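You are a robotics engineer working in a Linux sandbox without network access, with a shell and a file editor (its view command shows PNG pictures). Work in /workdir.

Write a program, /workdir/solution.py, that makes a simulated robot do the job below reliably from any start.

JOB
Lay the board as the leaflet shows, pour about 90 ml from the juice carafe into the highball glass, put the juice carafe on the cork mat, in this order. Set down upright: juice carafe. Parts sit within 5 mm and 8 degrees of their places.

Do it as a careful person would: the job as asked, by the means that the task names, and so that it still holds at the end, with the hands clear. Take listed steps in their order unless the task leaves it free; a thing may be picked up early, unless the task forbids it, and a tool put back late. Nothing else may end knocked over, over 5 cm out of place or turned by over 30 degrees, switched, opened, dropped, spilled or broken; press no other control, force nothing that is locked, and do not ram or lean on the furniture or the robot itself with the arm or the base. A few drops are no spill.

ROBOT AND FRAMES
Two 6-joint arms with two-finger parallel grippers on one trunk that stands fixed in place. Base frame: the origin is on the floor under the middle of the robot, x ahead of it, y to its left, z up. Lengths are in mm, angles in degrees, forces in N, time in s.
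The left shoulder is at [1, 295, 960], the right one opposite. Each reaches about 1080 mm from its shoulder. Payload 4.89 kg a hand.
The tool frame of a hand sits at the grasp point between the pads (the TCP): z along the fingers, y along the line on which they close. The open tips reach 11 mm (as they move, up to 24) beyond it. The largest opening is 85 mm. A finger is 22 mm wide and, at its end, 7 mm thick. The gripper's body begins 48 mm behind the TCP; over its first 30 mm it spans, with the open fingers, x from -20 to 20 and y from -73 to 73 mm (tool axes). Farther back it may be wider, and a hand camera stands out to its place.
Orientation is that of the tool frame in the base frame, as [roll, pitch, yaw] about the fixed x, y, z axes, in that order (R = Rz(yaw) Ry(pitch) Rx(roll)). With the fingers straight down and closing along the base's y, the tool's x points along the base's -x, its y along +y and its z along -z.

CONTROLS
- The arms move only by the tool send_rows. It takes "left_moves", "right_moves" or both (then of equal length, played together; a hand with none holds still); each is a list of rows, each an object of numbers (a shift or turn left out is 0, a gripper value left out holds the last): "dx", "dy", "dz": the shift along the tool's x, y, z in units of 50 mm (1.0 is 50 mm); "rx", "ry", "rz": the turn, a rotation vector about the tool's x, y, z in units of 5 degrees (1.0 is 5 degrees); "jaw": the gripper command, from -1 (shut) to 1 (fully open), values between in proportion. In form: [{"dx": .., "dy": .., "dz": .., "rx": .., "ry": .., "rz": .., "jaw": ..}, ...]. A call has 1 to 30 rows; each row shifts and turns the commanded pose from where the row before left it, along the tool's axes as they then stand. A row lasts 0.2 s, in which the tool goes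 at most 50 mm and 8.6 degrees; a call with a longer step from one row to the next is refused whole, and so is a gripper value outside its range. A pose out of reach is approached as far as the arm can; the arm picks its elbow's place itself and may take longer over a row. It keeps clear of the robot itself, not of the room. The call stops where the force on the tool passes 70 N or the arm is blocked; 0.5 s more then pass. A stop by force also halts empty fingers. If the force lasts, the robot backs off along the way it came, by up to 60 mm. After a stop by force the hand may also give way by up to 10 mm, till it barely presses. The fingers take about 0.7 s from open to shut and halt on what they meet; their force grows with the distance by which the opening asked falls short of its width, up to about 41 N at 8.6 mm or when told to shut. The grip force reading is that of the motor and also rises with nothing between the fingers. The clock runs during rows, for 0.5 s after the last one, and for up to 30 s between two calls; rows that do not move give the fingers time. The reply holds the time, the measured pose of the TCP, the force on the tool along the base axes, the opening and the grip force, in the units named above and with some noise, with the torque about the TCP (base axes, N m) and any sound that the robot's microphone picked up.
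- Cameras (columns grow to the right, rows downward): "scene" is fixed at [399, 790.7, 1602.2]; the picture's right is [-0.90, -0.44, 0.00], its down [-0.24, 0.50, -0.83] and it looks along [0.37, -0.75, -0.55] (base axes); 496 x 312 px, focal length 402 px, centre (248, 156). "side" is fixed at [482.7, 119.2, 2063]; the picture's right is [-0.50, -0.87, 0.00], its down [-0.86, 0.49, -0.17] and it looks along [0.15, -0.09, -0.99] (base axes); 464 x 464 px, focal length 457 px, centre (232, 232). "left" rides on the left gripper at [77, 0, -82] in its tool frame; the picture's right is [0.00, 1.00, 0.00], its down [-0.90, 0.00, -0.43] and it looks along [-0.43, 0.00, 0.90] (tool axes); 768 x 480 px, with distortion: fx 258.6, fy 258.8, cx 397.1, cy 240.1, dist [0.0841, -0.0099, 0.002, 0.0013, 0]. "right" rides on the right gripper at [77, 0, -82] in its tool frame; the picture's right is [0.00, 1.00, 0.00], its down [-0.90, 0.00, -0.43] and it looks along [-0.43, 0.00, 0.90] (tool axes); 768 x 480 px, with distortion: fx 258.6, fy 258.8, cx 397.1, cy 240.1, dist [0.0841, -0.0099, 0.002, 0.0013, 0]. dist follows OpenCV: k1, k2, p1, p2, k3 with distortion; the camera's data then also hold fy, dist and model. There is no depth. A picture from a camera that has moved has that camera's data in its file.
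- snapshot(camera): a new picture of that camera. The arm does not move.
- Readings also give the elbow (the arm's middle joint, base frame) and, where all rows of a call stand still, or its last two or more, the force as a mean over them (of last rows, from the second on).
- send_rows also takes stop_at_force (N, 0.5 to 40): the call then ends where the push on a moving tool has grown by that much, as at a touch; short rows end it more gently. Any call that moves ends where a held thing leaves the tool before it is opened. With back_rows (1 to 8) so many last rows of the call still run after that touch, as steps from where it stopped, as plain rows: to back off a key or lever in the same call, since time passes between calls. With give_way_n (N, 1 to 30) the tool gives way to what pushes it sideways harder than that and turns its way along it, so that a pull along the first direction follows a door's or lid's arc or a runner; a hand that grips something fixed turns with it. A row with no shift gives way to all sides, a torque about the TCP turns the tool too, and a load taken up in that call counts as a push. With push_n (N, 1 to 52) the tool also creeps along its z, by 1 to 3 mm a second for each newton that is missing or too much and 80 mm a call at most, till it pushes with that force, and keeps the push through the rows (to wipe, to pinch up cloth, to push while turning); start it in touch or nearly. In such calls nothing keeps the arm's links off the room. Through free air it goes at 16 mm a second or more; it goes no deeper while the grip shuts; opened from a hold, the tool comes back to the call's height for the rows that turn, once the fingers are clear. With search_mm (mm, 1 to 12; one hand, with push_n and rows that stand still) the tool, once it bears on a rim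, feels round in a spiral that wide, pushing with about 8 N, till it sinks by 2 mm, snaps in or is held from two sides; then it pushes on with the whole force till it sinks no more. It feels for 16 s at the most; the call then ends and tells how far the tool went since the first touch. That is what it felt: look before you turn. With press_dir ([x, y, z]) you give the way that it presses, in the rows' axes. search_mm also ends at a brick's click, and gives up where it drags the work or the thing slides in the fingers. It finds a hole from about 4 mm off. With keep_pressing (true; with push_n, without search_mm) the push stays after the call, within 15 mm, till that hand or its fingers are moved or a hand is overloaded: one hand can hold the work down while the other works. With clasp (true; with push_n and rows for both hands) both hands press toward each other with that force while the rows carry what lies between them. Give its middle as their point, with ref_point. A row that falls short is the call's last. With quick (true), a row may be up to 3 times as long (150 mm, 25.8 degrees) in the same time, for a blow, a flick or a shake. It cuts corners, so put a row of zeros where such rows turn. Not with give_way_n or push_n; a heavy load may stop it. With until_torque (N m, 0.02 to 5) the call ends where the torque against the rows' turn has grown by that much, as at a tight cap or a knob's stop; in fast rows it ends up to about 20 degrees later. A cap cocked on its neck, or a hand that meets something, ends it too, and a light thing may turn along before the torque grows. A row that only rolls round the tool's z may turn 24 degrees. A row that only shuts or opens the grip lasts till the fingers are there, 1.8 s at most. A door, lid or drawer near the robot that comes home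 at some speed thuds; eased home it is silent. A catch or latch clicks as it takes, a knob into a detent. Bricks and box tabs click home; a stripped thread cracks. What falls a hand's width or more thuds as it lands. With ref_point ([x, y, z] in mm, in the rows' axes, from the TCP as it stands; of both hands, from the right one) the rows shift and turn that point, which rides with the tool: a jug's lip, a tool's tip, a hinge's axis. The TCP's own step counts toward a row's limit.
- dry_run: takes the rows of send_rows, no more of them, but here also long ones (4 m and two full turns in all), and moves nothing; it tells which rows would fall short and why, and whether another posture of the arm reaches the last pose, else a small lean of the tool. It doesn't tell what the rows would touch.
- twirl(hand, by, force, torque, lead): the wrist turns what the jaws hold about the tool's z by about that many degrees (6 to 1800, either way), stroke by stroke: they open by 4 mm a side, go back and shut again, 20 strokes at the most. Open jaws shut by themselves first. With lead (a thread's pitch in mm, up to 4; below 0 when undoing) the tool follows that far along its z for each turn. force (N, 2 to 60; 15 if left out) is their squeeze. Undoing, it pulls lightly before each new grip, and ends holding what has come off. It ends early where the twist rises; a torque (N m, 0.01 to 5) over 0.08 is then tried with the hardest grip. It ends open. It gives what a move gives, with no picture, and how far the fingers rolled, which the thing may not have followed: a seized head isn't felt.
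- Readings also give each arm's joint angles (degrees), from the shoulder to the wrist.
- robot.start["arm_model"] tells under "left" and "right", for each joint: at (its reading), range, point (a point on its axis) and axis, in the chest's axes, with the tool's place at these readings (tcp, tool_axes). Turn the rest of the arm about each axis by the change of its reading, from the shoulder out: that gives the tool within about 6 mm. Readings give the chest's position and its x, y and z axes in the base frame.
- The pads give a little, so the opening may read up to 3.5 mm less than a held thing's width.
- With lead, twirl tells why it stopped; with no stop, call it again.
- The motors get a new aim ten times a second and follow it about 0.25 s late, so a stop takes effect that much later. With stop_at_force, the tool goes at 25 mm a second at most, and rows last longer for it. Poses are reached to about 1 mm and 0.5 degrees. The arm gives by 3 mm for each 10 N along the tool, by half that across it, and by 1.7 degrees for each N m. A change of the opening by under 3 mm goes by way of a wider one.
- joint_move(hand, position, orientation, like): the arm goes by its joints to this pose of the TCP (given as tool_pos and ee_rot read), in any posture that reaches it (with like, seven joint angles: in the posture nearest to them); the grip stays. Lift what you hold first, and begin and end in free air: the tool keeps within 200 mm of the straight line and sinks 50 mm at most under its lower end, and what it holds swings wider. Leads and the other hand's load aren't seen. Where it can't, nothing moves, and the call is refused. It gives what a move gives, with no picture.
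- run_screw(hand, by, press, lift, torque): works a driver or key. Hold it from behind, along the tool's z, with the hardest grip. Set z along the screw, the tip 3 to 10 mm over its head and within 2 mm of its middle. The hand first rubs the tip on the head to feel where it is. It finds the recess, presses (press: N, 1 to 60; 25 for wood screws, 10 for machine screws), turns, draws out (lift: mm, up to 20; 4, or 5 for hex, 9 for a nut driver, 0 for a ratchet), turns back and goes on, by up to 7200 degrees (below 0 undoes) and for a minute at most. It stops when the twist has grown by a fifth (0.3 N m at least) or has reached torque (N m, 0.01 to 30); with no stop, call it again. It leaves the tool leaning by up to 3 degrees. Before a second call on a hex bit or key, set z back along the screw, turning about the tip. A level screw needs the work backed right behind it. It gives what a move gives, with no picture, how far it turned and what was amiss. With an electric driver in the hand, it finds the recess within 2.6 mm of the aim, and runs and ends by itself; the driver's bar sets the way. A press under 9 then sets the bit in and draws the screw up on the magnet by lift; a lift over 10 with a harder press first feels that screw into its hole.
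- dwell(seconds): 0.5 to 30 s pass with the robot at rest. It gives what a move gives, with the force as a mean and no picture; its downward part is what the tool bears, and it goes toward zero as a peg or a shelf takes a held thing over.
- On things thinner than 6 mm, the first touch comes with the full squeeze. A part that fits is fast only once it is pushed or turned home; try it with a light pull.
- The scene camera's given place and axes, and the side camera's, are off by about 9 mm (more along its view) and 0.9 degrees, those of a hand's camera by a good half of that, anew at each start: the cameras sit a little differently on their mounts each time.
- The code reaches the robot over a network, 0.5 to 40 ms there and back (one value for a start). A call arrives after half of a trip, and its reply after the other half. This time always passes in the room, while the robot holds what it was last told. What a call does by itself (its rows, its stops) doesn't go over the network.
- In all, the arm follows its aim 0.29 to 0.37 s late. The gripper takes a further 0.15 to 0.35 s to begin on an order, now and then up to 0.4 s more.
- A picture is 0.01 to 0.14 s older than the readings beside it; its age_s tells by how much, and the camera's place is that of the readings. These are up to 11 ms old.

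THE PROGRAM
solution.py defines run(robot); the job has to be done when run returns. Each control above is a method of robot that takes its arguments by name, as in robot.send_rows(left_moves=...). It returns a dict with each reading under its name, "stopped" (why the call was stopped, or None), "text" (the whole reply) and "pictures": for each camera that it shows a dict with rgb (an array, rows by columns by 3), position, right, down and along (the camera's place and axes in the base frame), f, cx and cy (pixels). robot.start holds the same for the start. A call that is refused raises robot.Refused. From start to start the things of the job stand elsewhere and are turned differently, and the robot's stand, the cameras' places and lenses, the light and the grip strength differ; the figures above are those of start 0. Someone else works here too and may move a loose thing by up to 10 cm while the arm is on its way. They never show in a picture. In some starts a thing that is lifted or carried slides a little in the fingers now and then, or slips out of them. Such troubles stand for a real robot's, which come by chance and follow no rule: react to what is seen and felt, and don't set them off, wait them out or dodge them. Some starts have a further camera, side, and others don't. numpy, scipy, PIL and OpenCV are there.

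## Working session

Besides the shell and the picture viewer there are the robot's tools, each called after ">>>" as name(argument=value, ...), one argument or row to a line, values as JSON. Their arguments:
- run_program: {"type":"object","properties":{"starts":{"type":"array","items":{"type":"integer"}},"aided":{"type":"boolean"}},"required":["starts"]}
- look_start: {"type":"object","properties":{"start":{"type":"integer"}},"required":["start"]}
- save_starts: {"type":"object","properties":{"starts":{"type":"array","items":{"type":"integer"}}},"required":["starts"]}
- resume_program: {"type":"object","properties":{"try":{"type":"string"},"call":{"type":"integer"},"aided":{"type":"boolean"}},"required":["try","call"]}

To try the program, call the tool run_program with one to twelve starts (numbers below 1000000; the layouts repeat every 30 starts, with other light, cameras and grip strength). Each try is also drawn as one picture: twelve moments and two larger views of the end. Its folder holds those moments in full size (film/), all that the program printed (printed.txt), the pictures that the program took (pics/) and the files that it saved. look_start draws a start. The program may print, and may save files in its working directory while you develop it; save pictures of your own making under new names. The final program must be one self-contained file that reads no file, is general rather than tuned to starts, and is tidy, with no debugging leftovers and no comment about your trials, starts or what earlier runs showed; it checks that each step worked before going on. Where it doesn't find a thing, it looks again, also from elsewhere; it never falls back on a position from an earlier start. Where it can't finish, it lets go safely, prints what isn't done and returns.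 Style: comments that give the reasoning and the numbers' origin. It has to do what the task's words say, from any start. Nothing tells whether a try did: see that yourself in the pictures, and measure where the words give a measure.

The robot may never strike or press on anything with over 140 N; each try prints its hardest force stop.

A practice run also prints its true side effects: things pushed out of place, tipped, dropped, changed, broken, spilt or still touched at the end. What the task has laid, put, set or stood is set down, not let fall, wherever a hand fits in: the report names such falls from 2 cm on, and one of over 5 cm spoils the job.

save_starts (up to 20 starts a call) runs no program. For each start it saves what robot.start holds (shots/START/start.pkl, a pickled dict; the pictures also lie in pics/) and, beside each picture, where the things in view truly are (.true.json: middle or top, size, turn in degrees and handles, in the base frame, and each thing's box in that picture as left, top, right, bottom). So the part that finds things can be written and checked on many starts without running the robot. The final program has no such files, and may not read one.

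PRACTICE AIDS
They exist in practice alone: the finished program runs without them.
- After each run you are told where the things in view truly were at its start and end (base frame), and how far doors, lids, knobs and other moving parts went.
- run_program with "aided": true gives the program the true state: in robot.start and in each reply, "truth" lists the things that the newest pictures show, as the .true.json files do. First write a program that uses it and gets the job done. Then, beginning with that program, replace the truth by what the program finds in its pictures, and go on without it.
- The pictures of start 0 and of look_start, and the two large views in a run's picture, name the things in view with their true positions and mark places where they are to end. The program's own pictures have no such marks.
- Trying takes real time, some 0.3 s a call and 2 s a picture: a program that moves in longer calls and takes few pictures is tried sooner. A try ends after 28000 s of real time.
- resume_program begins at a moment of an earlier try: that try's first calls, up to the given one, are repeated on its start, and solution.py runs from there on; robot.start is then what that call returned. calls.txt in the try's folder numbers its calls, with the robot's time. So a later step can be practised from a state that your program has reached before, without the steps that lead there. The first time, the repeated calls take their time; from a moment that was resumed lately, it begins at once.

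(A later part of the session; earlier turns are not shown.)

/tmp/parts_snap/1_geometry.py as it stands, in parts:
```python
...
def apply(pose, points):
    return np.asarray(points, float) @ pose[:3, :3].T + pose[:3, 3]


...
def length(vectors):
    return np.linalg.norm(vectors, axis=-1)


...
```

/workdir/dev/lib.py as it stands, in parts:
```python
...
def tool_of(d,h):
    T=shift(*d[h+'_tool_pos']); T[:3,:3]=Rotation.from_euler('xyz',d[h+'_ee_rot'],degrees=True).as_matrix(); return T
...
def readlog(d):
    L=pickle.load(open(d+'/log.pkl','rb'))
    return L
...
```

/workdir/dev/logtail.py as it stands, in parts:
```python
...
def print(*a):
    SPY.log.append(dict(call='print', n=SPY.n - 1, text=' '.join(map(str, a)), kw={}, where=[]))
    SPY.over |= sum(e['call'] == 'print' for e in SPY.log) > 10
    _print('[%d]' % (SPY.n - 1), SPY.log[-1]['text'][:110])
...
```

```bash
cd /workdir && cat dev/parts/4_finding.py dev/parts/6_eyes.py
```

```text
# ---------------------------------------------------------------- finding things in pictures
# A thing is known by its marks: (feature, points in its frame, weight). The feature is a colour,
# or "edge", whose points come in pairs: the ends of short pieces of line.

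Sighting = namedtuple("Sighting", "score seen pose")


def line(a, b, piece=6.0):
    points = np.linspace(a, b, max(int(length(np.subtract(a, b)) / piece), 1) + 1)
    return np.stack([points[:-1], points[1:]], 1)


def loop(points):
    return np.stack([points, np.roll(points, -1, 0)], 1)


def sides(size, z, corner=0.0, piece=6.0):
    """The straight parts of a level rectangle with rounded corners."""
    x, y = size[0] / 2, size[1] / 2
    return np.vstack([line((corner - x, k * y, z), (x - corner, k * y, z), piece) for k in (-1, 1)]
                     + [line((k * x, corner - y, z), (k * x, y - corner, z), piece) for k in (-1, 1)])


def patch(half_x, half_y, z, step):
    return level_grid((-half_x, -half_y), (half_x, half_y), z, step).reshape(-1, 3)


def rim(kind, inset):
    points = ring(ROUND[kind][0] - inset, ROUND[kind][1], 60)
    if kind == "carafe":        # the spout rises from the circle over some 30 degrees a side
        off = np.abs(np.degrees(np.arctan2(points[:, 1], points[:, 0])))
        points[:, :2] *= 1 + np.interp(off, (0, 10, 20, 30, 40), (8.2, 5.9, 2.7, 1, 0))[:, None] / 28
    return loop(points)


def on_leaflet(a, b):
    """A line on the sheet, between points given across it and up its slope."""
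    return apply(turn("y", LEAFLET_LEAN), line((0, *a), (0, *b), 14.0))


MARKS = {
    "board": [("edge", sides(BOARD, BOARD[2], 14.0), 1.0),
              ("edge", np.vstack([loop(ring(GLASS_SEAT_R, BOARD[2], 40, GLASS_SEAT)),
                                  loop(ring(RAMEKIN_SEAT_R, BOARD[2], 36, RAMEKIN_SEAT)),
                                  sides(GROOVE_SIZE, BOARD[2]) + (*GROOVE, 0)]), 1.0),
              ("wood", patch(105, 45, BOARD[2], 30), 0.5)],
    "mat": [("edge", sides(MAT, MAT[2], 3.0), 1.0), ("cork", patch(40, 40, MAT[2], 20), 0.7)],
    "glass": [("edge", np.vstack([rim("glass", 0.3), rim("glass", 2.3)]), 1.0),
              ("juice", ring(9, 24, 8), 0.3), ("juice", ring(9, 85, 8), -0.2)],
    "carafe": [("edge", np.vstack([rim("carafe", 0.3), rim("carafe", 2.3)]), 1.0),
               ("juice", ring(16, 85, 8), 0.3)],
    "tumbler": [("edge", rim("tumbler", 0.3), 1.0)],
    "ramekin": [("edge", rim("ramekin", 3.3), 1.0), ("china", ring(24.7, 34, 24), 0.3),
                ("almond", ring(8, 22, 12), 0.5)],
    "cup": [("edge", np.vstack([rim("cup", 0.2), rim("cup", 2.6)]), 1.0), ("steel", ring(20, 40, 16), 0.1)],
    "pan": [("edge", sides(np.subtract(PAN, 3), PAN[2], 12.0), 1.0),
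            ("wood", patch(60, 60, PAN[2], 30), -0.5)],
    "straw": [("edge", sides((STRAW_LENGTH, 2 * STRAW_R), 0.0)[:-2], 1.0),
              ("copper", patch(88, 0, 0.0, 4), 0.6)],
    "rest": [("edge", sides(REST, 4.0), 1.0), ("wood", patch(54, 9, 6.0, 6), 1.0)],
    "leaflet": [("edge", on_leaflet((-205, 0), (205, 0)), 1.0),
                ("edge", on_leaflet((-200, 143), (200, 143)), 1.0),
                ("wood", on_leaflet((-190, 64), (-110, 64))[:, 0], 1.0),
                ("edge", np.vstack([on_leaflet((y, 10), (y, 200)) for y in (-210, -101, 0, 101, 210)]), 2.0)],
    # These two look different from each side; their marks here serve only to come upon them.
    "wedge": [("peel", ring(5, 20, 6), 1.0)],
    "cube": [("streaks", patch(12, 12, 17.0, 3), 1.0), ("streaks", ring(30, 17.0), -1.5)],
}
SYMMETRY = {"board": 360, "mat": 90, "pan": 90, "straw": 180, "rest": 180, "leaflet": 360,
            "carafe": 360, "wedge": 360, "cube": 90}       # the others look alike at any turn
WALLS = {"glass": (29.7,), "carafe": (28.1, 25.8), "ramekin": (25.9,)}      # radii that show as lines
SEE_THROUGH = {"cube": 200.0}     # things this far behind the ice would be taken for its lines


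def cube_marks(eye):
    """Through each face show the cube's far edges, drawn nearer by refraction (index 1.5).

    A line that runs on past the cube, as the counter's seam does, counts against it."""
    half, lines, onward = CUBE / 2, [], []
    for axis, sign in product(range(3), (-1, 1)):
        normal, first, second = sign * np.roll(np.eye(3), -axis, 0)
        middle = half * (UP + normal)
        ray = (middle - eye) / length(middle - eye)
        facing = -ray @ normal
        if facing > 0.12:
            first, second = [way if way @ ray > 0 else -way for way in (first, second)]
            u, v = [half - 1 - 21 * (ray @ way) / np.sqrt(1.25 + facing ** 2) for way in (first, second)]
            corner = middle + u * first + v * second
            for way, off in ((second, v), (first, u)):
                lines.append(line(corner, corner - (10 + off) * way, 2.0))
                onward += [line(corner + (20 * end - off) * way, corner + (32 * end - off) * way, 3.0)
                           for end in (-1, 1)]
    lines, onward = np.vstack(lines), np.vstack(onward)
    return [("edge", lines, 1.0), ("streaks", lines.mean(1), 1.0), ("streaks", onward.mean(1), -2.0)]


def wedge_marks(eye):
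    """The wedge's outline as seen from the eye, with fruit inside it and none outside."""
    points = SURFACE["wedge"]
    ray = (points.mean(0) - eye) / length(points.mean(0) - eye)
    first = np.cross(ray, (0.36, 0.48, 0.8))
    flat = (points - eye) @ np.c_[first, np.cross(ray, first)] / ((points - eye) @ ray)[:, None]
    hull = points[cv2.convexHull(np.float32(flat), returnPoints=False).ravel()]
    lines = np.vstack([line(a, b, 3.0) for a, b in loop(hull)])
    outward = np.cross(lines[:, 1] - lines[:, 0], ray)
    outward *= 2.0 / length(outward)[:, None]
    return [("edge", lines, 1.0), ("fruit", lines.mean(1) - outward, 1.0),
            ("fruit", lines.mean(1) + outward, -1.0)]


def straw_marks(eye):
    """The straw's outline faces the eye; seen aslant, its round ends reach beyond its axis."""
    arc, ends = np.linspace(-36, 36, 5), []
    for x in (-STRAW_LENGTH / 2, STRAW_LENGTH / 2):
        across = STRAW_R * np.c_[sin(arc), cos(arc) * np.sign(1 - eye[0] / x)]
        ends.append(loop(np.c_[x + 0 * arc, across])[:-1])
    facing = turn("x", np.degrees(np.arctan2(-eye[1], eye[2])))
    return [(feature, apply(facing, points), weight)
            for feature, points, weight in (*MARKS["straw"], ("edge", np.vstack(ends), 0.4))]


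def marks_of(kind, eye):
    """The marks as they show from an eye, which is given in the thing's frame."""
    by_side = {"cube": cube_marks, "wedge": wedge_marks, "straw": straw_marks}
    return by_side[kind](eye) if kind in by_side else MARKS[kind]


def marks_in_hand(kind, eye):
    """The holding hand sees a vessel's rim too much aslant to go by, so walls and foot count too."""
    if kind not in WALLS:
        return marks_of(kind, eye)
    facing, walls = turn("z", np.angle(eye @ (1, 1j, 0), True)), []
    for radius, side in product(WALLS[kind], (-1, 1)):      # where the line of sight grazes them
        x = radius ** 2 / max(length(eye[:2]), radius)
        walls.append(line(8 * UP, 0.7 * ROUND[kind][1] * UP) + (x, side * np.sqrt(radius ** 2 - x ** 2), 0))
    foot = loop(ring(WALLS[kind][0], 3.5))
    return [("edge", np.vstack([rim(kind, 0.3), rim(kind, 3.2 if kind == "ramekin" else 2.3)]), 1.0),
            ("edge", apply(facing, np.vstack(walls)), 0.5),
            ("edge", apply(facing, foot[foot[:, :, 0].min(1) > x]), 0.5)]


def sample_blurred(image, pixels, sigma):
    low = np.clip(pixels.reshape(-1, 2).min(0) - 3 * sigma, 0, np.subtract(image.shape[1::-1], 2)).astype(int)
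    high = np.maximum(pixels.reshape(-1, 2).max(0) + 3 * sigma, low).astype(int) + 2
    part = np.float32(image[low[1]:high[1], low[0]:high[0]])
    return sample(blur(part, sigma) if sigma > 0.4 else part, pixels - low)


def about(point, vector):
    return shift(*point) @ spin(vector) @ shift(*-point)


def on_level(kind):
    """The moves of a thing that stays level; a unit of each shifts its outline by about 1 mm."""
    turning = 57.3 / length(SURFACE[kind][:, :2]).max() * {"carafe": 3}.get(kind, kind in SYMMETRY)
    return lambda pose, by: shift(*by[:2]) @ about(pose[:3, 3], by[2] * turning * UP) @ pose


def in_fingers(kind, tool, pivot):
    """The moves of a thing between the pads, as far as the hand's camera can tell them.

    Each may slide down. The wedge also rolls about its length, the tipped carafe swings about
    the fingertips, and the ramekin may sit off the pads' middle."""
    def moved(pose, by):
        held_at, closing, up = apply(pose, pivot), tool[:3, 1], pose[:3, 2]
        if kind == "wedge":
            return shift(z=by[0]) @ about(held_at, 3.0 * by[1] * pose[:3, 0]) @ pose
        slide = by[0] * up + 0.5 * by[1] * (kind == "ramekin") * np.cross(up, closing)
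        return shift(*slide) @ about(held_at - 10 * up, 0.7 * by[1] * (kind == "carafe") * closing) @ pose
    return moved


def agreement(kind, pose, views, others, moved, marked, offsets, softness):
    """How well the marks show (about 1 at best) for each offset from the pose, and how much
    of the thing the best view sees."""
    nudged = [moved(pose, unit) for unit in np.eye(3)]
    sums, counts, seen = {}, {}, 0.0
    for view in views:
        distance = length(view.eye() - apply(pose, SURFACE[kind].mean(0)))
        sigma = softness * view.camera.focal[0] / distance
        marks = marked(kind, apply(np.linalg.inv(pose), view.eye()))
        middles = [points.mean(1) if feature == "edge" else points for feature, points, _ in marks]
        shown = view.shows(apply(pose, np.vstack(middles)), others, SEE_THROUGH.get(kind, 0.0))
        shown = np.split(shown, np.cumsum([len(points) for points in middles]))
        seen = max(seen, shown[0].mean())
        for k, (feature, points, _) in enumerate(marks):
            if not shown[k].any():
                continue
            here, *there = view.pixels(np.array([apply(p, middles[k][shown[k]]) for p in (pose, *nudged)]))
            pixels = here + np.tensordot(offsets, np.array(there) - here, 1)
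            if feature == "edge":
                way = np.diff(view.pixels(apply(pose, points[shown[k]])), axis=1)[:, 0] @ (1, 1j)
                way = (way / np.maximum(abs(way), 1e-6)) ** 2
                values = (sample_blurred(view.edges, pixels, sigma) * np.c_[way.real, way.imag]).sum(2)
            else:
                values = sample_blurred(view.colours[feature], pixels, sigma) / 255
            trust = (300 / distance) ** 2 / len(points)
            sums[k] = sums.get(k, 0) + trust * values.sum(1)
            counts[k] = counts.get(k, 0.25) + trust * shown[k].sum()
    weights = [weight for _, _, weight in marks]
    total = sum((weights[k] * sums[k] / counts[k] for k in sums), np.zeros(len(offsets)))
    return total / sum(w for w in weights if w > 0), seen


def in_the_way(kind, things):
    """What may hide a thing. The straw shows in the groove, though that is inside the board."""
    return [thing for thing in things if (kind, thing.kind) != ("straw", "board")]


def fit(kind, pose, views, others=(), steps=(2.0, 0.8, 0.25), moved=None, marked=marks_of):
    """Shift and turn the pose, by ever finer steps, to where the marks agree best."""
    moved = moved or on_level(kind)
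    others = in_the_way(kind, others)
    grid = np.array(list(product(range(-3, 4), repeat=3)), float)
    outline = apply(pose, MARKS[kind][0][1])
    views = [view for view in views if view.at(view.free, outline).any()]
    if not views:
        return Sighting(0.0, 0.0, pose)
    for step in steps:
        scores, seen = agreement(kind, pose, views, others, moved, marked, grid * step, 0.6 * step)
        best = (scores - 1e-4 * length(grid)).argmax()
        pose = moved(pose, grid[best] * step)
    return Sighting(scores[best], seen, pose)


def plan_of(feature, plane, views, others, beyond):
    """A feature as the views together show it on a level plane."""
    total, count = 0.0, 0.15
    for view in views:
        pixels = np.float32(view.pixels(plane))
        if feature == "edge":
            values = sample(blur(view.edges, 1.2), pixels).view(np.complex64)[..., 0]
            way = np.sqrt(values)
            along_x, along_y = np.gradient(pixels.view(np.complex64)[..., 0])
            way = (way * along_y.conj()).imag - 1j * (way * along_x.conj()).imag
            values = abs(values) * (way / (abs(way) + 1e-9)) ** 2
        else:
            values = sample(blur(view.colours[feature], 1.2), pixels) / 255
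        coarse = plane[::2, ::2]
        trust = view.shows(coarse, others, beyond) * np.minimum(350 / length(coarse - view.eye()), 1) ** 2
        trust = cv2.erode(np.kron(trust, np.ones((2, 2)))[:len(plane), :plane.shape[1]], disc(1))
        total, count = total + trust * values, count + trust
    return total / count


def guesses(kind, area, z, views, others, count):
    """The likeliest poses in the area for a thing at height z, by its level marks."""
    marks = [mark for mark in MARKS[kind] if np.ptp(mark[1][..., 2]) < 1]
    size = max(length(points[..., :2]).max() for _, points, _ in marks)
    step = max(3.0, size / 30)
    plane = level_grid(area.min(0)[:2] - size, area.max(0)[:2] + size, z, step)
    plans = {key: plan_of(key[0], plane + key[1] * UP, views, in_the_way(kind, others),
                          SEE_THROUGH.get(kind, 0.0))
             for key in {(feature, points.flat[2]) for feature, points, _ in marks}}
    half = int(size / step) + 2
    best, best_yaw = np.full(plane.shape[:2], -np.inf), np.zeros(plane.shape[:2])
    for yaw in np.arange(0, SYMMETRY.get(kind, 1) if marks[0][0] == "edge" else 1, 110 * step / size):
        score = 0.0
        for feature, points, weight in marks:
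            flat = apply(turn("z", yaw), points) @ (1, 1j, 0)
            values = np.ones(len(flat))
            if feature == "edge":
                flat, values = flat.mean(1), np.exp(2j * np.angle(flat[:, 1] - flat[:, 0]))
            stencil = np.zeros((2 * half + 1,) * 2, complex)
            cells = np.round([flat.real / step, flat.imag / step]).astype(int) + half
            np.add.at(stencil, tuple(cells), values * weight / len(values))
            for part in (np.real, np.imag) if feature == "edge" else (np.real,):
                score = score + cv2.filter2D(np.float32(part(plans[feature, points.flat[2]])), -1,
                                             np.float32(part(stencil)), borderType=cv2.BORDER_CONSTANT)
        best_yaw[score > best] = yaw
        best = np.maximum(best, score)
    outline = ConvexHull(area[:, :2]).equations
    best[(plane[..., :2] @ outline[:, :2].T + outline[:, 2]).max(2) > 10] = -np.inf
    poses = []
    for _ in range(count):
        cell = np.unravel_index(best.argmax(), best.shape)
        poses.append(placed(*plane[cell], best_yaw[cell]))
        best[length(plane - plane[cell]) < 26] = -np.inf
    return poses


def ground(point, things):
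< truncated lines 285-327 >
... NOTCH)}.get(kind, (0,))
    count = {"cube": 16, "wedge": 2, "cup": 6, "rest": 6}.get(kind, 3)
    sightings = []
    for guess in [g for z in heights for g in guesses(kind, area, COUNTER + z, views, others, count)]:
        rough = best_first(fit(kind, pose, views, others, (2.5,)) for pose in ways_to_lie(kind, guess, others))
        sightings += best_first(fit(kind, s.pose, views, others) for s in rough[:1 + len(rough) // 3])[:1]
    if kind in ("cup", "rest"):     # the board's recesses and edges look much like these
        sightings = [s for s in sightings if ground(s.pose[:3, 3], others) == COUNTER]
    if kind in ("cube", *ROUND):    # neither stands inside a vessel
        sightings = [s for s in sightings if all(apart(s.pose, thing.pose) > ROUND[thing.kind][0] + 10
                                                 for thing in others if thing.kind in ROUND)]

    def weight(sighting):       # a few marks agree by chance more easily than all of them
        if kind == "cube" and sum(fit(kind, sighting.pose, [view], others, (0.1,)).score > 0.17
                                  for view in views) < 2:
            return 0.35         # in one picture alone, any dark line can pass for ice
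        return min(sighting.seen + 0.4, 1.0)
    return best_first(s._replace(score=s.score * weight(s)) for s in sightings)


def juice_level(carafe, view):
    """Height of the juice in the upright carafe: where its far wall stops being red all across.

    Returns None if it does not do so sharply."""
    heights = np.arange(15.0, 125.0, 0.25)
    away = np.angle((carafe[:3, 3] - view.eye()) @ (1, 1j, 0), True)
    wall = apply(placed(*carafe[:3, 3], away - 60), ring(CARAFE_BORE, 0.0, 120)[:41])
    crimson = view.tones[1] - view.tones[2]         # wood, cork and peel are as yellow as they are red
    red = np.percentile(view.at(crimson, wall + heights[:, None, None] * UP), 20, axis=1)
    # A reflection on the surface is passed over, since there is red again beyond it.
    red = np.maximum.accumulate(np.clip(red, 0, 0.6)[::-1])[::-1]
    level = np.argmax(red < red[0] / 2)
    return heights[level] if level > 8 and red[level - 8] - red[level:][:9].min() > 0.12 else None


# ---------------------------------------------------------------- looking

# Yaw of the tool, its lean away from the camera's side, and its height over the counter. Turns,
# leans and heights must all differ to pin down a camera; the lowest clears the carafe by 75 mm.
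SURVEY = ((0, 12, 300), (80, -10, 260), (160, 0, 235), (30, 20, 235), (-70, 10, 280), (0, 0, 260))

# The least score that counts as a sighting, in the order of search: what is found hides what
# stands behind it from the searches that follow. Bare marble and look-alikes score less.
LEAST_SCORE = {"leaflet": 0.4, "carafe": 0.42, "glass": 0.37, "tumbler": 0.3, "board": 0.5, "pan": 0.35,
               "mat": 0.55, "ramekin": 0.48, "cup": 0.22, "wedge": 0.25, "straw": 0.36, "rest": 0.45,
               "cube": 0.18}
# The same for one close picture of a thing at the place where it should be.
CLOSE_SCORE = {"carafe": 0.22, "glass": 0.25, "board": 0.34, "mat": 0.5, "ramekin": 0.5, "cup": 0.35,
               "wedge": 0.5, "straw": 0.46, "cube": 0.16}
BYSTANDERS = ("leaflet", "tumbler", "pan", "cup", "rest")       # the job can do without these


def surroundings(thing):
    """Points of the counter around a thing, out to beyond the 100 mm that it may be moved."""
    return np.vstack([ring(radius, COUNTER, 12, thing.pose[:2, 3]) for radius in (50, 130)])


class Eyes:
    """Takes the pictures and keeps the room's things up to date."""

    def __init__(self, room):
        self.room, self.arms = room, room.arms
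        pictures = self.arms.read["pictures"]
        self.cameras = {name: Camera(picture, self.arms.pose(name) if name in HANDS else None)
                        for name, picture in pictures.items()}
        self.calibrated, self.expected = False, {"cube": CUBES}
        views = [View(self.cameras[name], pictures[name]) for name in pictures]
        area = work_area(views)
        room.mind_edge(*front_edge(views, area.mean(0)))
        self.area = area[np.min([length(area - base) for base in self.arms.base.values()], 0) < REACH]

    def snap(self, hand):
        """A picture from the hand, once it has come to rest."""
        self.arms.rest(hand, 1)
        picture = self.arms.robot.snapshot(camera=hand)["pictures"][hand]
        return View(self.cameras[hand], picture, self.arms.pose(hand), self.arms.opening(hand),
                    self.room.held[hand])

    def sight(self, hand, poses, points):
        """How well each point would show from each pose of the hand: 0 if not, 1 from 300 mm."""
        camera, load = self.cameras[hand], self.room.held[hand]
        eyes = poses @ camera.on_tool @ camera.mount()
        away = points - eyes[:, None, :3, 3]
        free = cv2.erode(camera.past_fingers(self.arms.opening(hand)), disc(12))
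        shown = sample(free, camera.pixels(away @ eyes[:, :3, :3]))
        if load:
            shown *= [~Thing(load.kind, pose @ load.in_hand).hides(points, eye[:3, 3])
                      for pose, eye in zip(poses, eyes)]
        return shown * np.minimum(300 * -away[..., 2] / length(away) ** 2, 1.0) ** 2

    def sweep(self, area, turned=0.0):
        """Pictures that together show all of the area several times."""
        views, unseen = [], np.exp(-(length(area - area.mean(0)) / 450) ** 2)   # most in the middle
        spots = level_grid(area.min(0)[:2] - 100, area.max(0)[:2] + 100, COUNTER, 50.0).reshape(-1, 3)
        for hand in HANDS:
            self.room.park(other(hand))
            self.arms.jaws(hand, WIDE_OPEN)
            # Each arm sees to its own side, and stays short of the leaflet's top edge.
            ours, theirs = [length(area - self.arms.base[h]) for h in (hand, other(hand))]
            share = np.clip(1 + (theirs - ours) / 300, 0.1, 1.0)
            near = spots[(length(spots - self.arms.base[hand]) < 760) & (spots[:, 0] > 250)]
            for yaw, lean, height in SURVEY:
                attitude = turn("z", turned + yaw * (1 if hand == "left" else -1)) @ leaning((lean, 0), 0)
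                poses = np.array([shift(*spot + height * UP) @ attitude for spot in near])
                poses = poses[(self.room.crowding(hand, poses, WIDE_OPEN) < 0.2)
                              & (self.room.gap_between_arms(hand, poses) > 80)]
                if len(poses):
                    sights = self.sight(hand, poses, area)
                    best = (sights @ (unseen * share)).argmax()
                    unseen *= 1 - 0.9 * sights[best]
                    self.room.go(hand, poses[best])
                    views.append(self.snap(hand))
        return views

    def missing(self):
        return [kind for kind in LEAST_SCORE if len(self.room.all(kind)) < self.expected.get(kind, 1)]

    def take_stock(self, area, views):
        """Forget what the views plainly show to be gone from the area, and find what is missing."""
        for thing in self.room.besides(None):
            if length(area[:, :2] - thing.pose[:2, 3]).min() < 50:
                close = [view for view in views if length(view.eye() - thing.pose[:3, 3]) < 400]
                sighting = fit(thing.kind, thing.pose, close, self.room.besides(thing), (0.8,))
                if sighting.seen > 0.8 and sighting.score < 0.6 * LEAST_SCORE[thing.kind]:
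                    self.room.things.remove(thing)
        for kind in self.missing():
            for sighting in find(kind, area, views, self.room.besides(None)):
                new = all(apart(sighting.pose, twin.pose) > CUBE - 3 for twin in self.room.all(kind))
                if new and sighting.score > LEAST_SCORE[kind] and kind in self.missing():
                    self.room.things.append(Thing(kind, sighting.pose))

    def note_bare_marble(self, views):
        """How far each point of the area is from the counter's edge or anything dark on it."""
        plane = level_grid(self.area.min(0)[:2], self.area.max(0)[:2], COUNTER, 10.0)
        seen, marble = cv2.split(sum(view.at(np.dstack([view.free, view.marble]), plane) for view in views))
        bare = np.pad(np.uint8(blur(marble / (seen + 0.1), 0.8) > 0.5), 1)
        cells = np.round((self.area - plane[0, 0])[:, :2] / 10).astype(int) + 1
        self.room.bare = self.area, 10 * cv2.distanceTransform(bare, cv2.DIST_L2, 5)[tuple(cells.T)]

    def look_for_faint_ice(self, views):
        """Far off or in a lamp's glare ice hardly shows, so its likeliest places get a closer look."""
        hints = find("cube", self.area, views, self.room.besides(None)) if "cube" in self.missing() else []
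        for _ in range(4):
            if hints and "cube" in self.missing():
                self.review(Thing("cube", hints[0].pose))
                hints = [hint for hint in hints if apart(hint.pose, hints[0].pose) > 60]

    def survey(self):
        """Calibrate the hand cameras and find everything; look from more sides if need be."""
        views = []
        for turned in (0.0, 40.0, -40.0):
            views += self.sweep(self.area, turned)
            if not self.calibrated:
                for camera in {view.camera for view in views}:
                    camera.balance([view.rgb for view in views if view.camera is camera])
                self.calibrated = calibrate(views, self.area) < 0.5
            if self.calibrated:
                self.take_stock(self.area, views)
                self.note_bare_marble(views)
                self.look_for_faint_ice(views)
                if not self.missing():
                    break
        self.expected.update({kind: 0 for kind in self.missing() if kind in BYSTANDERS})
        if self.missing():
            raise Lost(f"the {self.missing()[0]} was not found")
        # From afar and from one side, a lying wedge has the outline of a standing one.
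        self.search(self.room.the("wedge"))

    def look_round(self, hand, points, count):
        """Close pictures of the points, each from a new side."""
        room, load, middle = self.room, self.room.held[hand], points.mean(0)
        on_tool = self.cameras[hand].on_tool
        if load:
            attitudes = [leaning(*lean_and_yaw(self.arms.aim[hand]))]
        else:
            attitudes = [leaning((lean, 0), 0) for lean in (0, 25)]
        spread = length(points - middle).max()
        # The middle of the points on a ray through the picture's free upper half.
        poses = np.array([shift(*middle) @ turn("z", yaw) @ attitude @ shift(*-apply(on_tool, far * np.array(ray)))
                          for attitude, yaw, far, ray in product(
                              attitudes, range(0, 360, 30), (170 + spread, 250 + spread),
                              ((0, -0.15, 1), (0, -0.45, 0.9), (-0.6, -0.25, 0.75), (0.6, -0.25, 0.75)))])
        poses = poses[room.crowding(hand, poses, self.arms.opening(hand), load) < 0.1]
        eyes = (poses @ on_tool)[:, :3, 3]
        worth = self.sight(hand, poses, points).mean(1) if len(poses) else np.zeros(0)
        for thing in room.besides(None):
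            if thing.distance(middle) > 35:
                worth *= [1 - thing.hides(points, eye).mean() for eye in eyes]
        sides = (eyes - middle) / length(eyes - middle)[:, None]
        worth *= np.minimum(length(sides - UP) / 0.4, 1)    # from straight above, heights and ice do not show
        views = []
        while len(views) < count and worth.max(initial=0) > 0.02:
            way = np.array([steps_between(self.arms.aim[hand], pose, QUICK) for pose in poses])
            best = (worth / (30 + way)).argmax()
            if room.route(hand, self.arms.aim[hand], poses[best], self.arms.opening(hand), load):
                room.go(hand, poses[best])
                views.append(self.snap(hand))
                worth *= np.minimum(length(sides - sides[best]) / 0.6, 1)
            worth[best] = 0
        return views

    def sees(self, thing, views):
        """Whether the thing shows where it should be, and nowhere near there clearly better."""
        kind, others = thing.kind, self.room.besides(thing)
        score = fit(kind, thing.pose, views, others, (0.4,)).score
        rivals = [fit(kind, thing.pose, views, others), *find(kind, surroundings(thing), views, others)]
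        if score < max(CLOSE_SCORE[kind], best_first(rivals)[0].score - 0.07):
            return False
        # One picture is no better than the many before it, so it corrects the pose only a little.
        thing.pose = fit(kind, thing.pose, views, others, (0.2,)).pose
        return True

    def review(self, thing, hand=None):
        """Take stock around a thing from three sides, with the nearer hand if none is named."""
        if hand is None:
            hand = min(HANDS, key=lambda hand: length(self.arms.base[hand] - thing.pose[:3, 3]))
            self.room.park(other(hand))
        area, top = surroundings(thing), thing.surface()[:, 2].max()
        self.take_stock(area, self.look_round(hand, area + (top - COUNTER) * UP, 3))

    def search(self, thing, hand=None):
        """Find a thing anew around where it was."""
        self.room.things.remove(thing)
        self.review(thing, hand)

    def confirm(self, thing, hand, views):
        """Make sure of a thing in the views. A search that has just found it counts for more."""
        trusted, thing.just_found = thing.just_found, False
        if not (self.sees(thing, views) or trusted):
            self.search(thing, hand)
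            for found in self.room.all(thing.kind):
                found.just_found = apart(found.pose, thing.pose) < 3
            raise Failed(f"the {thing.kind} did not show where it had been")

    def sees_load(self, hand, views, pivot):
        """Whether the load shows in the fingers; if so, its pose there is brought up to date."""
        thing, tool = self.room.held[hand], self.arms.pose(hand)
        views, moved = [view.of_load() for view in views], in_fingers(thing.kind, tool, pivot)

        def fitted(pose, *steps):
            return fit(thing.kind, pose, views, (), steps, moved, marks_in_hand)

        before, least = tool @ thing.in_hand, 0.22 if thing.kind in WALLS else CLOSE_SCORE[thing.kind]
        slides = (0,) if thing.kind == "wedge" else range(0, -30, -5)
        swings = range(-24, 25, 6) if thing.kind in ("wedge", "carafe") else (0,)
        rough = best_first(fitted(moved(before, slip), 1.2) for slip in product(slides, swings))
        best = best_first(fitted(s.pose, 0.6, 0.25) for s in [Sighting(0, 0, before), *rough[:4]])[0]
        if best.score > max(least, fitted(before, 0.05).score + 0.03):
            slip = between(before, best.pose)
            if thing.kind == "carafe" and length(turn_of(slip)) < 2.6:      # within the fit's own error
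                slip = shift(z=slip[2, 3])
            thing.in_hand = thing.in_hand @ slip
        return best.score > least
```

```bash
cd /workdir && cat dev/crop.py; python3 dev/trace.py 246 198 212 wedge | cut -c1-140; python3 dev/crop.py wedge 246:203 246:234 263:194 263:227 263:258 242:161 244:161 264:160 267:209
```

```text
exec(open('/workdir/dev/lib.py').read())
# crop.py kind s:n s:n ... : in-hand crops with the believed outline
ims=[]; LG={}
for a in sys.argv[2:]:
    s,n=map(int,a.split(':')); G=LG.setdefault(s,None) or Log(rundir(s)); LG={s:G}; v=G.by[n]; M=META[v]
    P=[tool_of(M['read'],h)@H[1] for h,H in M['held'].items() if H] or [b.pose for b in M['belief'] if b.kind==sys.argv[1]]
    P=sorted(P,key=lambda p:length(p[:3,3]-v.eye()))[:1]
    im=overlay(v,sys.argv[1],P,300,int(os.environ.get('MM',120))); cv2.putText(im,a,(5,20),0,.6,(0,0,255),2); ims.append(im)
while len(ims)%4: ims.append(0*ims[0])
cv2.imwrite('/workdir/v/show.png',np.vstack([np.hstack(ims[i:i+4]) for i in range(0,len(ims),4)]))
198 advance/fetch/pick/take/jaws L1 t428 [884.3 180.4 965.7] l0 y-3 w54.4 g17 F[ 0.2 -0.6 -0.4]
199 advance/fetch/pick/take/rest L1 t429 [884.3 180.4 965.7] l0 y-3 w54.4 g17 F[-0.2 -0.4 -0.2]
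200 advance/fetch/pick/move L10 t432 [ 884. 180.4 1020.4] l0 y-3 w54.4 g17 F[ 1.2 -0.1 0.2]
201 vance/hand_over/carry_over/go/move L22 t438 [ 480.2 39.6 1144.7] l40 y-70 w54.4 g17 F[ 0.1 0.4 -0.4]
202 er/carry_over/check_load/snap/rest L1 t438 [ 480.4 39.7 1144.5] l40 y-70 w54.4 g17 F[ 0.3 -0.3 0. ]
203 nd_over/carry_over/check_load/snap SNAP wedge[ 487. 23. 1125.5] y20
   >> Once more: the wedge has swung out of the other hand's reach.
204 rest L4 t440 [ 480.4 39.7 1144.5] l40 y-70 w54.4 g17 F[ 0. -0.9 0.5]
205 _over/set_aside/carry_over/go/move L18 t445 [ 569.2 284.1 1011.9] l54 y-60 w54.4 g17 F[ 0. -0.8 0.6]
206 de/carry_over/check_load/snap/rest L1 t446 [ 569.2 284. 1011.9] l54 y-60 w54.4 g17 F[0.9 0.4 0.2]
207 t_aside/carry_over/check_load/snap SNAP wedge[574.5 276.6 989.4] y31
208 advance/hand_over/set_aside/move L5 t448 [569.5 284.4 979. ] l54 y-60 w54.4 g17 F[-0.4 2.2 5.6]
209 advance/hand_over/set_aside/feel L23 t449 [569.5 284.3 978.8] l54 y-60 w54.4 g17 F[-0.1 0.5 -1.1] STOP stopped in row 2 (left hand): the
210 ce/hand_over/set_aside/let_go/jaws L1 t450 [569.9 283.8 978.7] l54 y-60 w65.2 g0 F[-0.4 0.4 0.9]
211 ce/hand_over/set_aside/let_go/move L8 t452 [ 597.9 234.9 1020.4] l54 y-60 w65.2 g0 F[-0.5 0.6 -0.3]
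212 ance/hand_over/set_aside/snap/rest L1 t453 [ 597.8 234.8 1020.6] l54 y-60 w65.2 g0 F[0.3 0.4 0.2]
```

View /workdir/v/show.png

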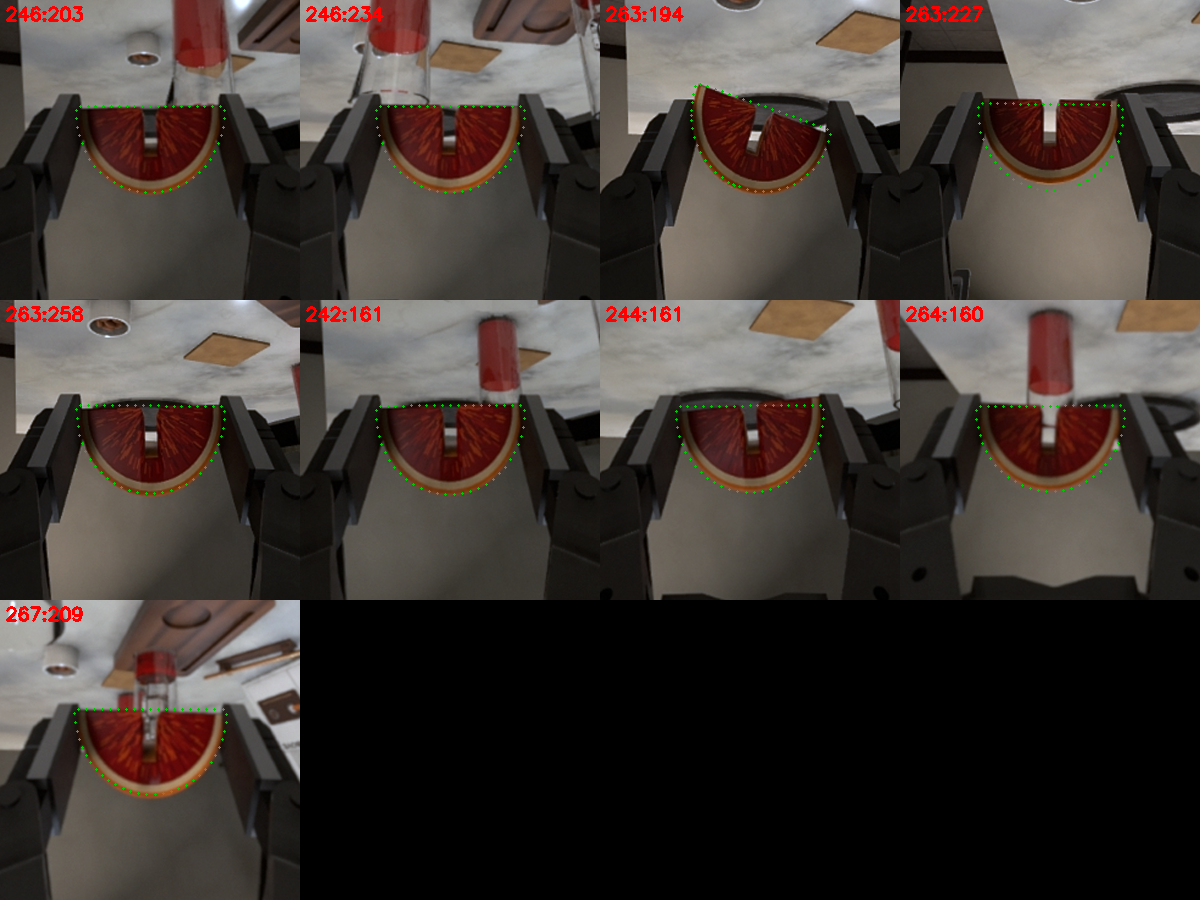

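```bash
cd /workdir && sed -n 283,330p dev/parts/4_finding.py; cat > dev/t_roll.py <<'E'
exec(open('/workdir/dev/lib.py').read())
for d in sorted(glob.glob('/workdir/runs/'+sys.argv[1])):
    if not os.path.exists(d+'/log.pkl'): continue
    L=readlog(d); o=[]
    for e in L:
        if 'left_width' in e: last=e
        if e['call']=='snapshot':
            for h,H in (e.get('held') or {}).items():
                if H and H[0]=='wedge':
                    P=tool_of(last,h)@H[1]
                    W=[t for t in e.get('truth',[]) if 'wedge' in t['name']]
                    tag=('T' if last[h+'_width']>40 else 'P')+('2' if e['kw']['camera']!=h else '')
                    if W: o.append('%s %.0f/%d d%.1f'%(tag,np.degrees(np.arccos(P[2,2])),W[0]['tilt'],length(apply(P,(0,0,15.5))-W[0]['centre'])))
    if any(x[0]=='T' for x in o) or 'ALL' in os.environ: print(d[-12:],' | '.join(o))
E
python3 dev/t_roll.py '0[12][1678]*'
```

```text
def ground(point, things):
    """The height of whatever a small thing would lie on at this point."""
    for thing in things:
        size, top = {"pan": (PAN, PAN_FLOOR), "board": (BOARD, BOARD[2]),
                     "mat": (MAT, MAT[2])}.get(thing.kind, ((0, 0), 0))
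        if np.all(np.abs(apply(np.linalg.inv(thing.pose), point)[:2]) < np.array(size[:2]) / 2):
            return COUNTER + top
    return COUNTER


def on_rim(vessel, yaw):
    """The wedge with its notch on a vessel's rim, on the side given by yaw."""
    radius, height = ROUND[vessel.kind]
    return placed(*vessel.pose[:3, 3], yaw) @ shift(radius - 1.5, 0, height - NOTCH)


def ways_to_lie(kind, guess, things):
    """The poses that a guess stands for: what its level marks cannot tell apart."""
    x, y, _ = spot = guess[:3, 3]
    z = ground(spot, things)
    if kind == "cube":
        return [placed(x, y, z, yaw) for yaw in (0, 30, 60)]
    if kind == "wedge":
        lying = turn("x", -WEDGE_LYING) @ shift(z=-20)
        return ([placed(x, y, z, yaw) for yaw in range(0, 180, 30)]
                + [shift(z=20 * cos(WEDGE_LYING)) @ placed(x, y, z, yaw) @ lying for yaw in range(0, 360, 30)]
                + [on_rim(thing, np.angle((spot - thing.pose[:3, 3]) @ (1, 1j, 0), True))
                   for thing in things if thing.kind in ("cup", "glass") and apart(guess, thing.pose) < 50])
    if kind == "straw":
        return [placed(x, y, height, yaw_of(guess)) for height in (z + STRAW_R, COUNTER + STRAW_ON_REST)]
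    if kind in ("glass", "ramekin", "carafe"):
        return [placed(x, y, height, yaw_of(guess)) for height in {z, min(z, COUNTER + SEAT)}]
    return [guess, guess @ turn("z", 180)] if kind == "board" else [guess]


def best_first(sightings):
    return sorted(sightings, key=lambda sighting: -sighting.score)


def find(kind, area, views, others):
    """The best sightings of a kind of thing in the area, the best first."""
    # On the counter, on the board or the rest, and for the wedge up on the glass.
    heights = {"straw": (STRAW_R, STRAW_ON_REST), "glass": (0, SEAT + 3), "ramekin": (0, SEAT + 3),
               "wedge": (0, SEAT + ROUND["glass"][1] - NOTCH)}.get(kind, (0,))
    count = {"cube": 16, "wedge": 2, "cup": 6, "rest": 6}.get(kind, 3)
    sightings = []
    for guess in [g for z in heights for g in guesses(kind, area, COUNTER + z, views, others, count)]:
/016_start78 T 69/69 d0.6 | T 29/29 d1.4 | T2 29/29 d1.3 | P 0/1 d1.3 | P 0/1 d0.9
/016_start79 T 29/34 d0.4 | T2 29/34 d0.4 | P 0/4 d1.3 | P 0/0 d0.4
/016_start83 T 69/69 d1.2 | T 29/28 d1.6 | T2 33/28 d1.3 | P 0/1 d1.6 | P 1/1 d1.1 | P 1/1 d1.0 | P 1/1 d0.9 | P 0/1 d1.0 | P 0/1 d1.6
/017_start87 T 41/40 d1.5 | T2 35/40 d1.4 | P 0/5 d1.9 | P 0/2 d3.7
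/017_start92 T 29/27 d0.8 | T2 29/28 d0.8 | P 0/5 d2.2 | P 0/3 d0.9
018_start114 T 29/29 d0.3 | T2 29/29 d1.1 | P 0/2 d0.5 | P 0/1 d5.9 | P 0/1 d6.6 | P 0/6 d1.4 | P 0/1 d5.1
018_start124 T 29/33 d3.6 | T2 37/33 d4.0 | P 0/21 d3.9 | P 0/21 d4.1 | P 0/21 d3.7
018_start126 T 29/29 d1.2 | T2 26/29 d1.0 | P 0/6 d1.9 | P 5/5 d2.0 | P 4/5 d1.5 | P 5/6 d2.0 | P 0/1 d2.0 | P 0/1 d1.5 | P 0/1 d1.6
018_start139 T 29/29 d0.4 | T2 29/29 d0.4 | P 0/2 d1.3 | P 0/2 d0.6
018_start143 T 69/69 d0.8 | T 29/29 d1.4 | T2 21/29 d2.5 | P 0/2 d2.0 | P 0/3 d2.8
021_start242 T 29/29 d1.9 | T2 29/29 d1.8 | P 0/3 d1.2 | P 0/2 d2.1
021_start244 T 29/30 d2.9 | T2 42/30 d5.0 | P 0/7 d2.3 | P 0/8 d6.1
021_start246 T 29/29 d1.1 | T 69/123 d10.8 | T 29/29 d0.7 | T2 29/29 d0.7 | P 0/3 d0.8 | P 0/1 d0.3
021_start263 T 24/25 d1.2 | T2 29/25 d1.8 | T 17/15 d2.1 | T 69/98 d6.7 | T 29/30 d1.8 | T2 24/30 d1.2 | P 0/3 d1.2 | P 1/3 d1.6 | P 1/3 d2.2 | P 1/3 d2.0 | P 0/3 d1.4 | P 0/3 d2.1
021_start264 T 29/29 d1.2 | T2 33/29 d1.3 | P 0/5 d1.8 | P 5/5 d3.9 | P 5/5 d4.2 | P 5/5 d3.6 | P 0/4 d4.0 | P 0/2 d0.5 | P 0/1 d1.5
021_start267 T 41/41 d2.1 | T2 40/41 d1.5 | P 0/4 d1.2 | P 0/2 d0.7/workdir/dev/t_roll.py:13: RuntimeWarning: invalid value encountered in arccos
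  if W: o.append('%s %.0f/%d d%.1f'%(tag,np.degrees(np.arccos(P[2,2])),W[0]['tilt'],length(apply(P,(0,0,15.5))-W[0]['centre'])))
```

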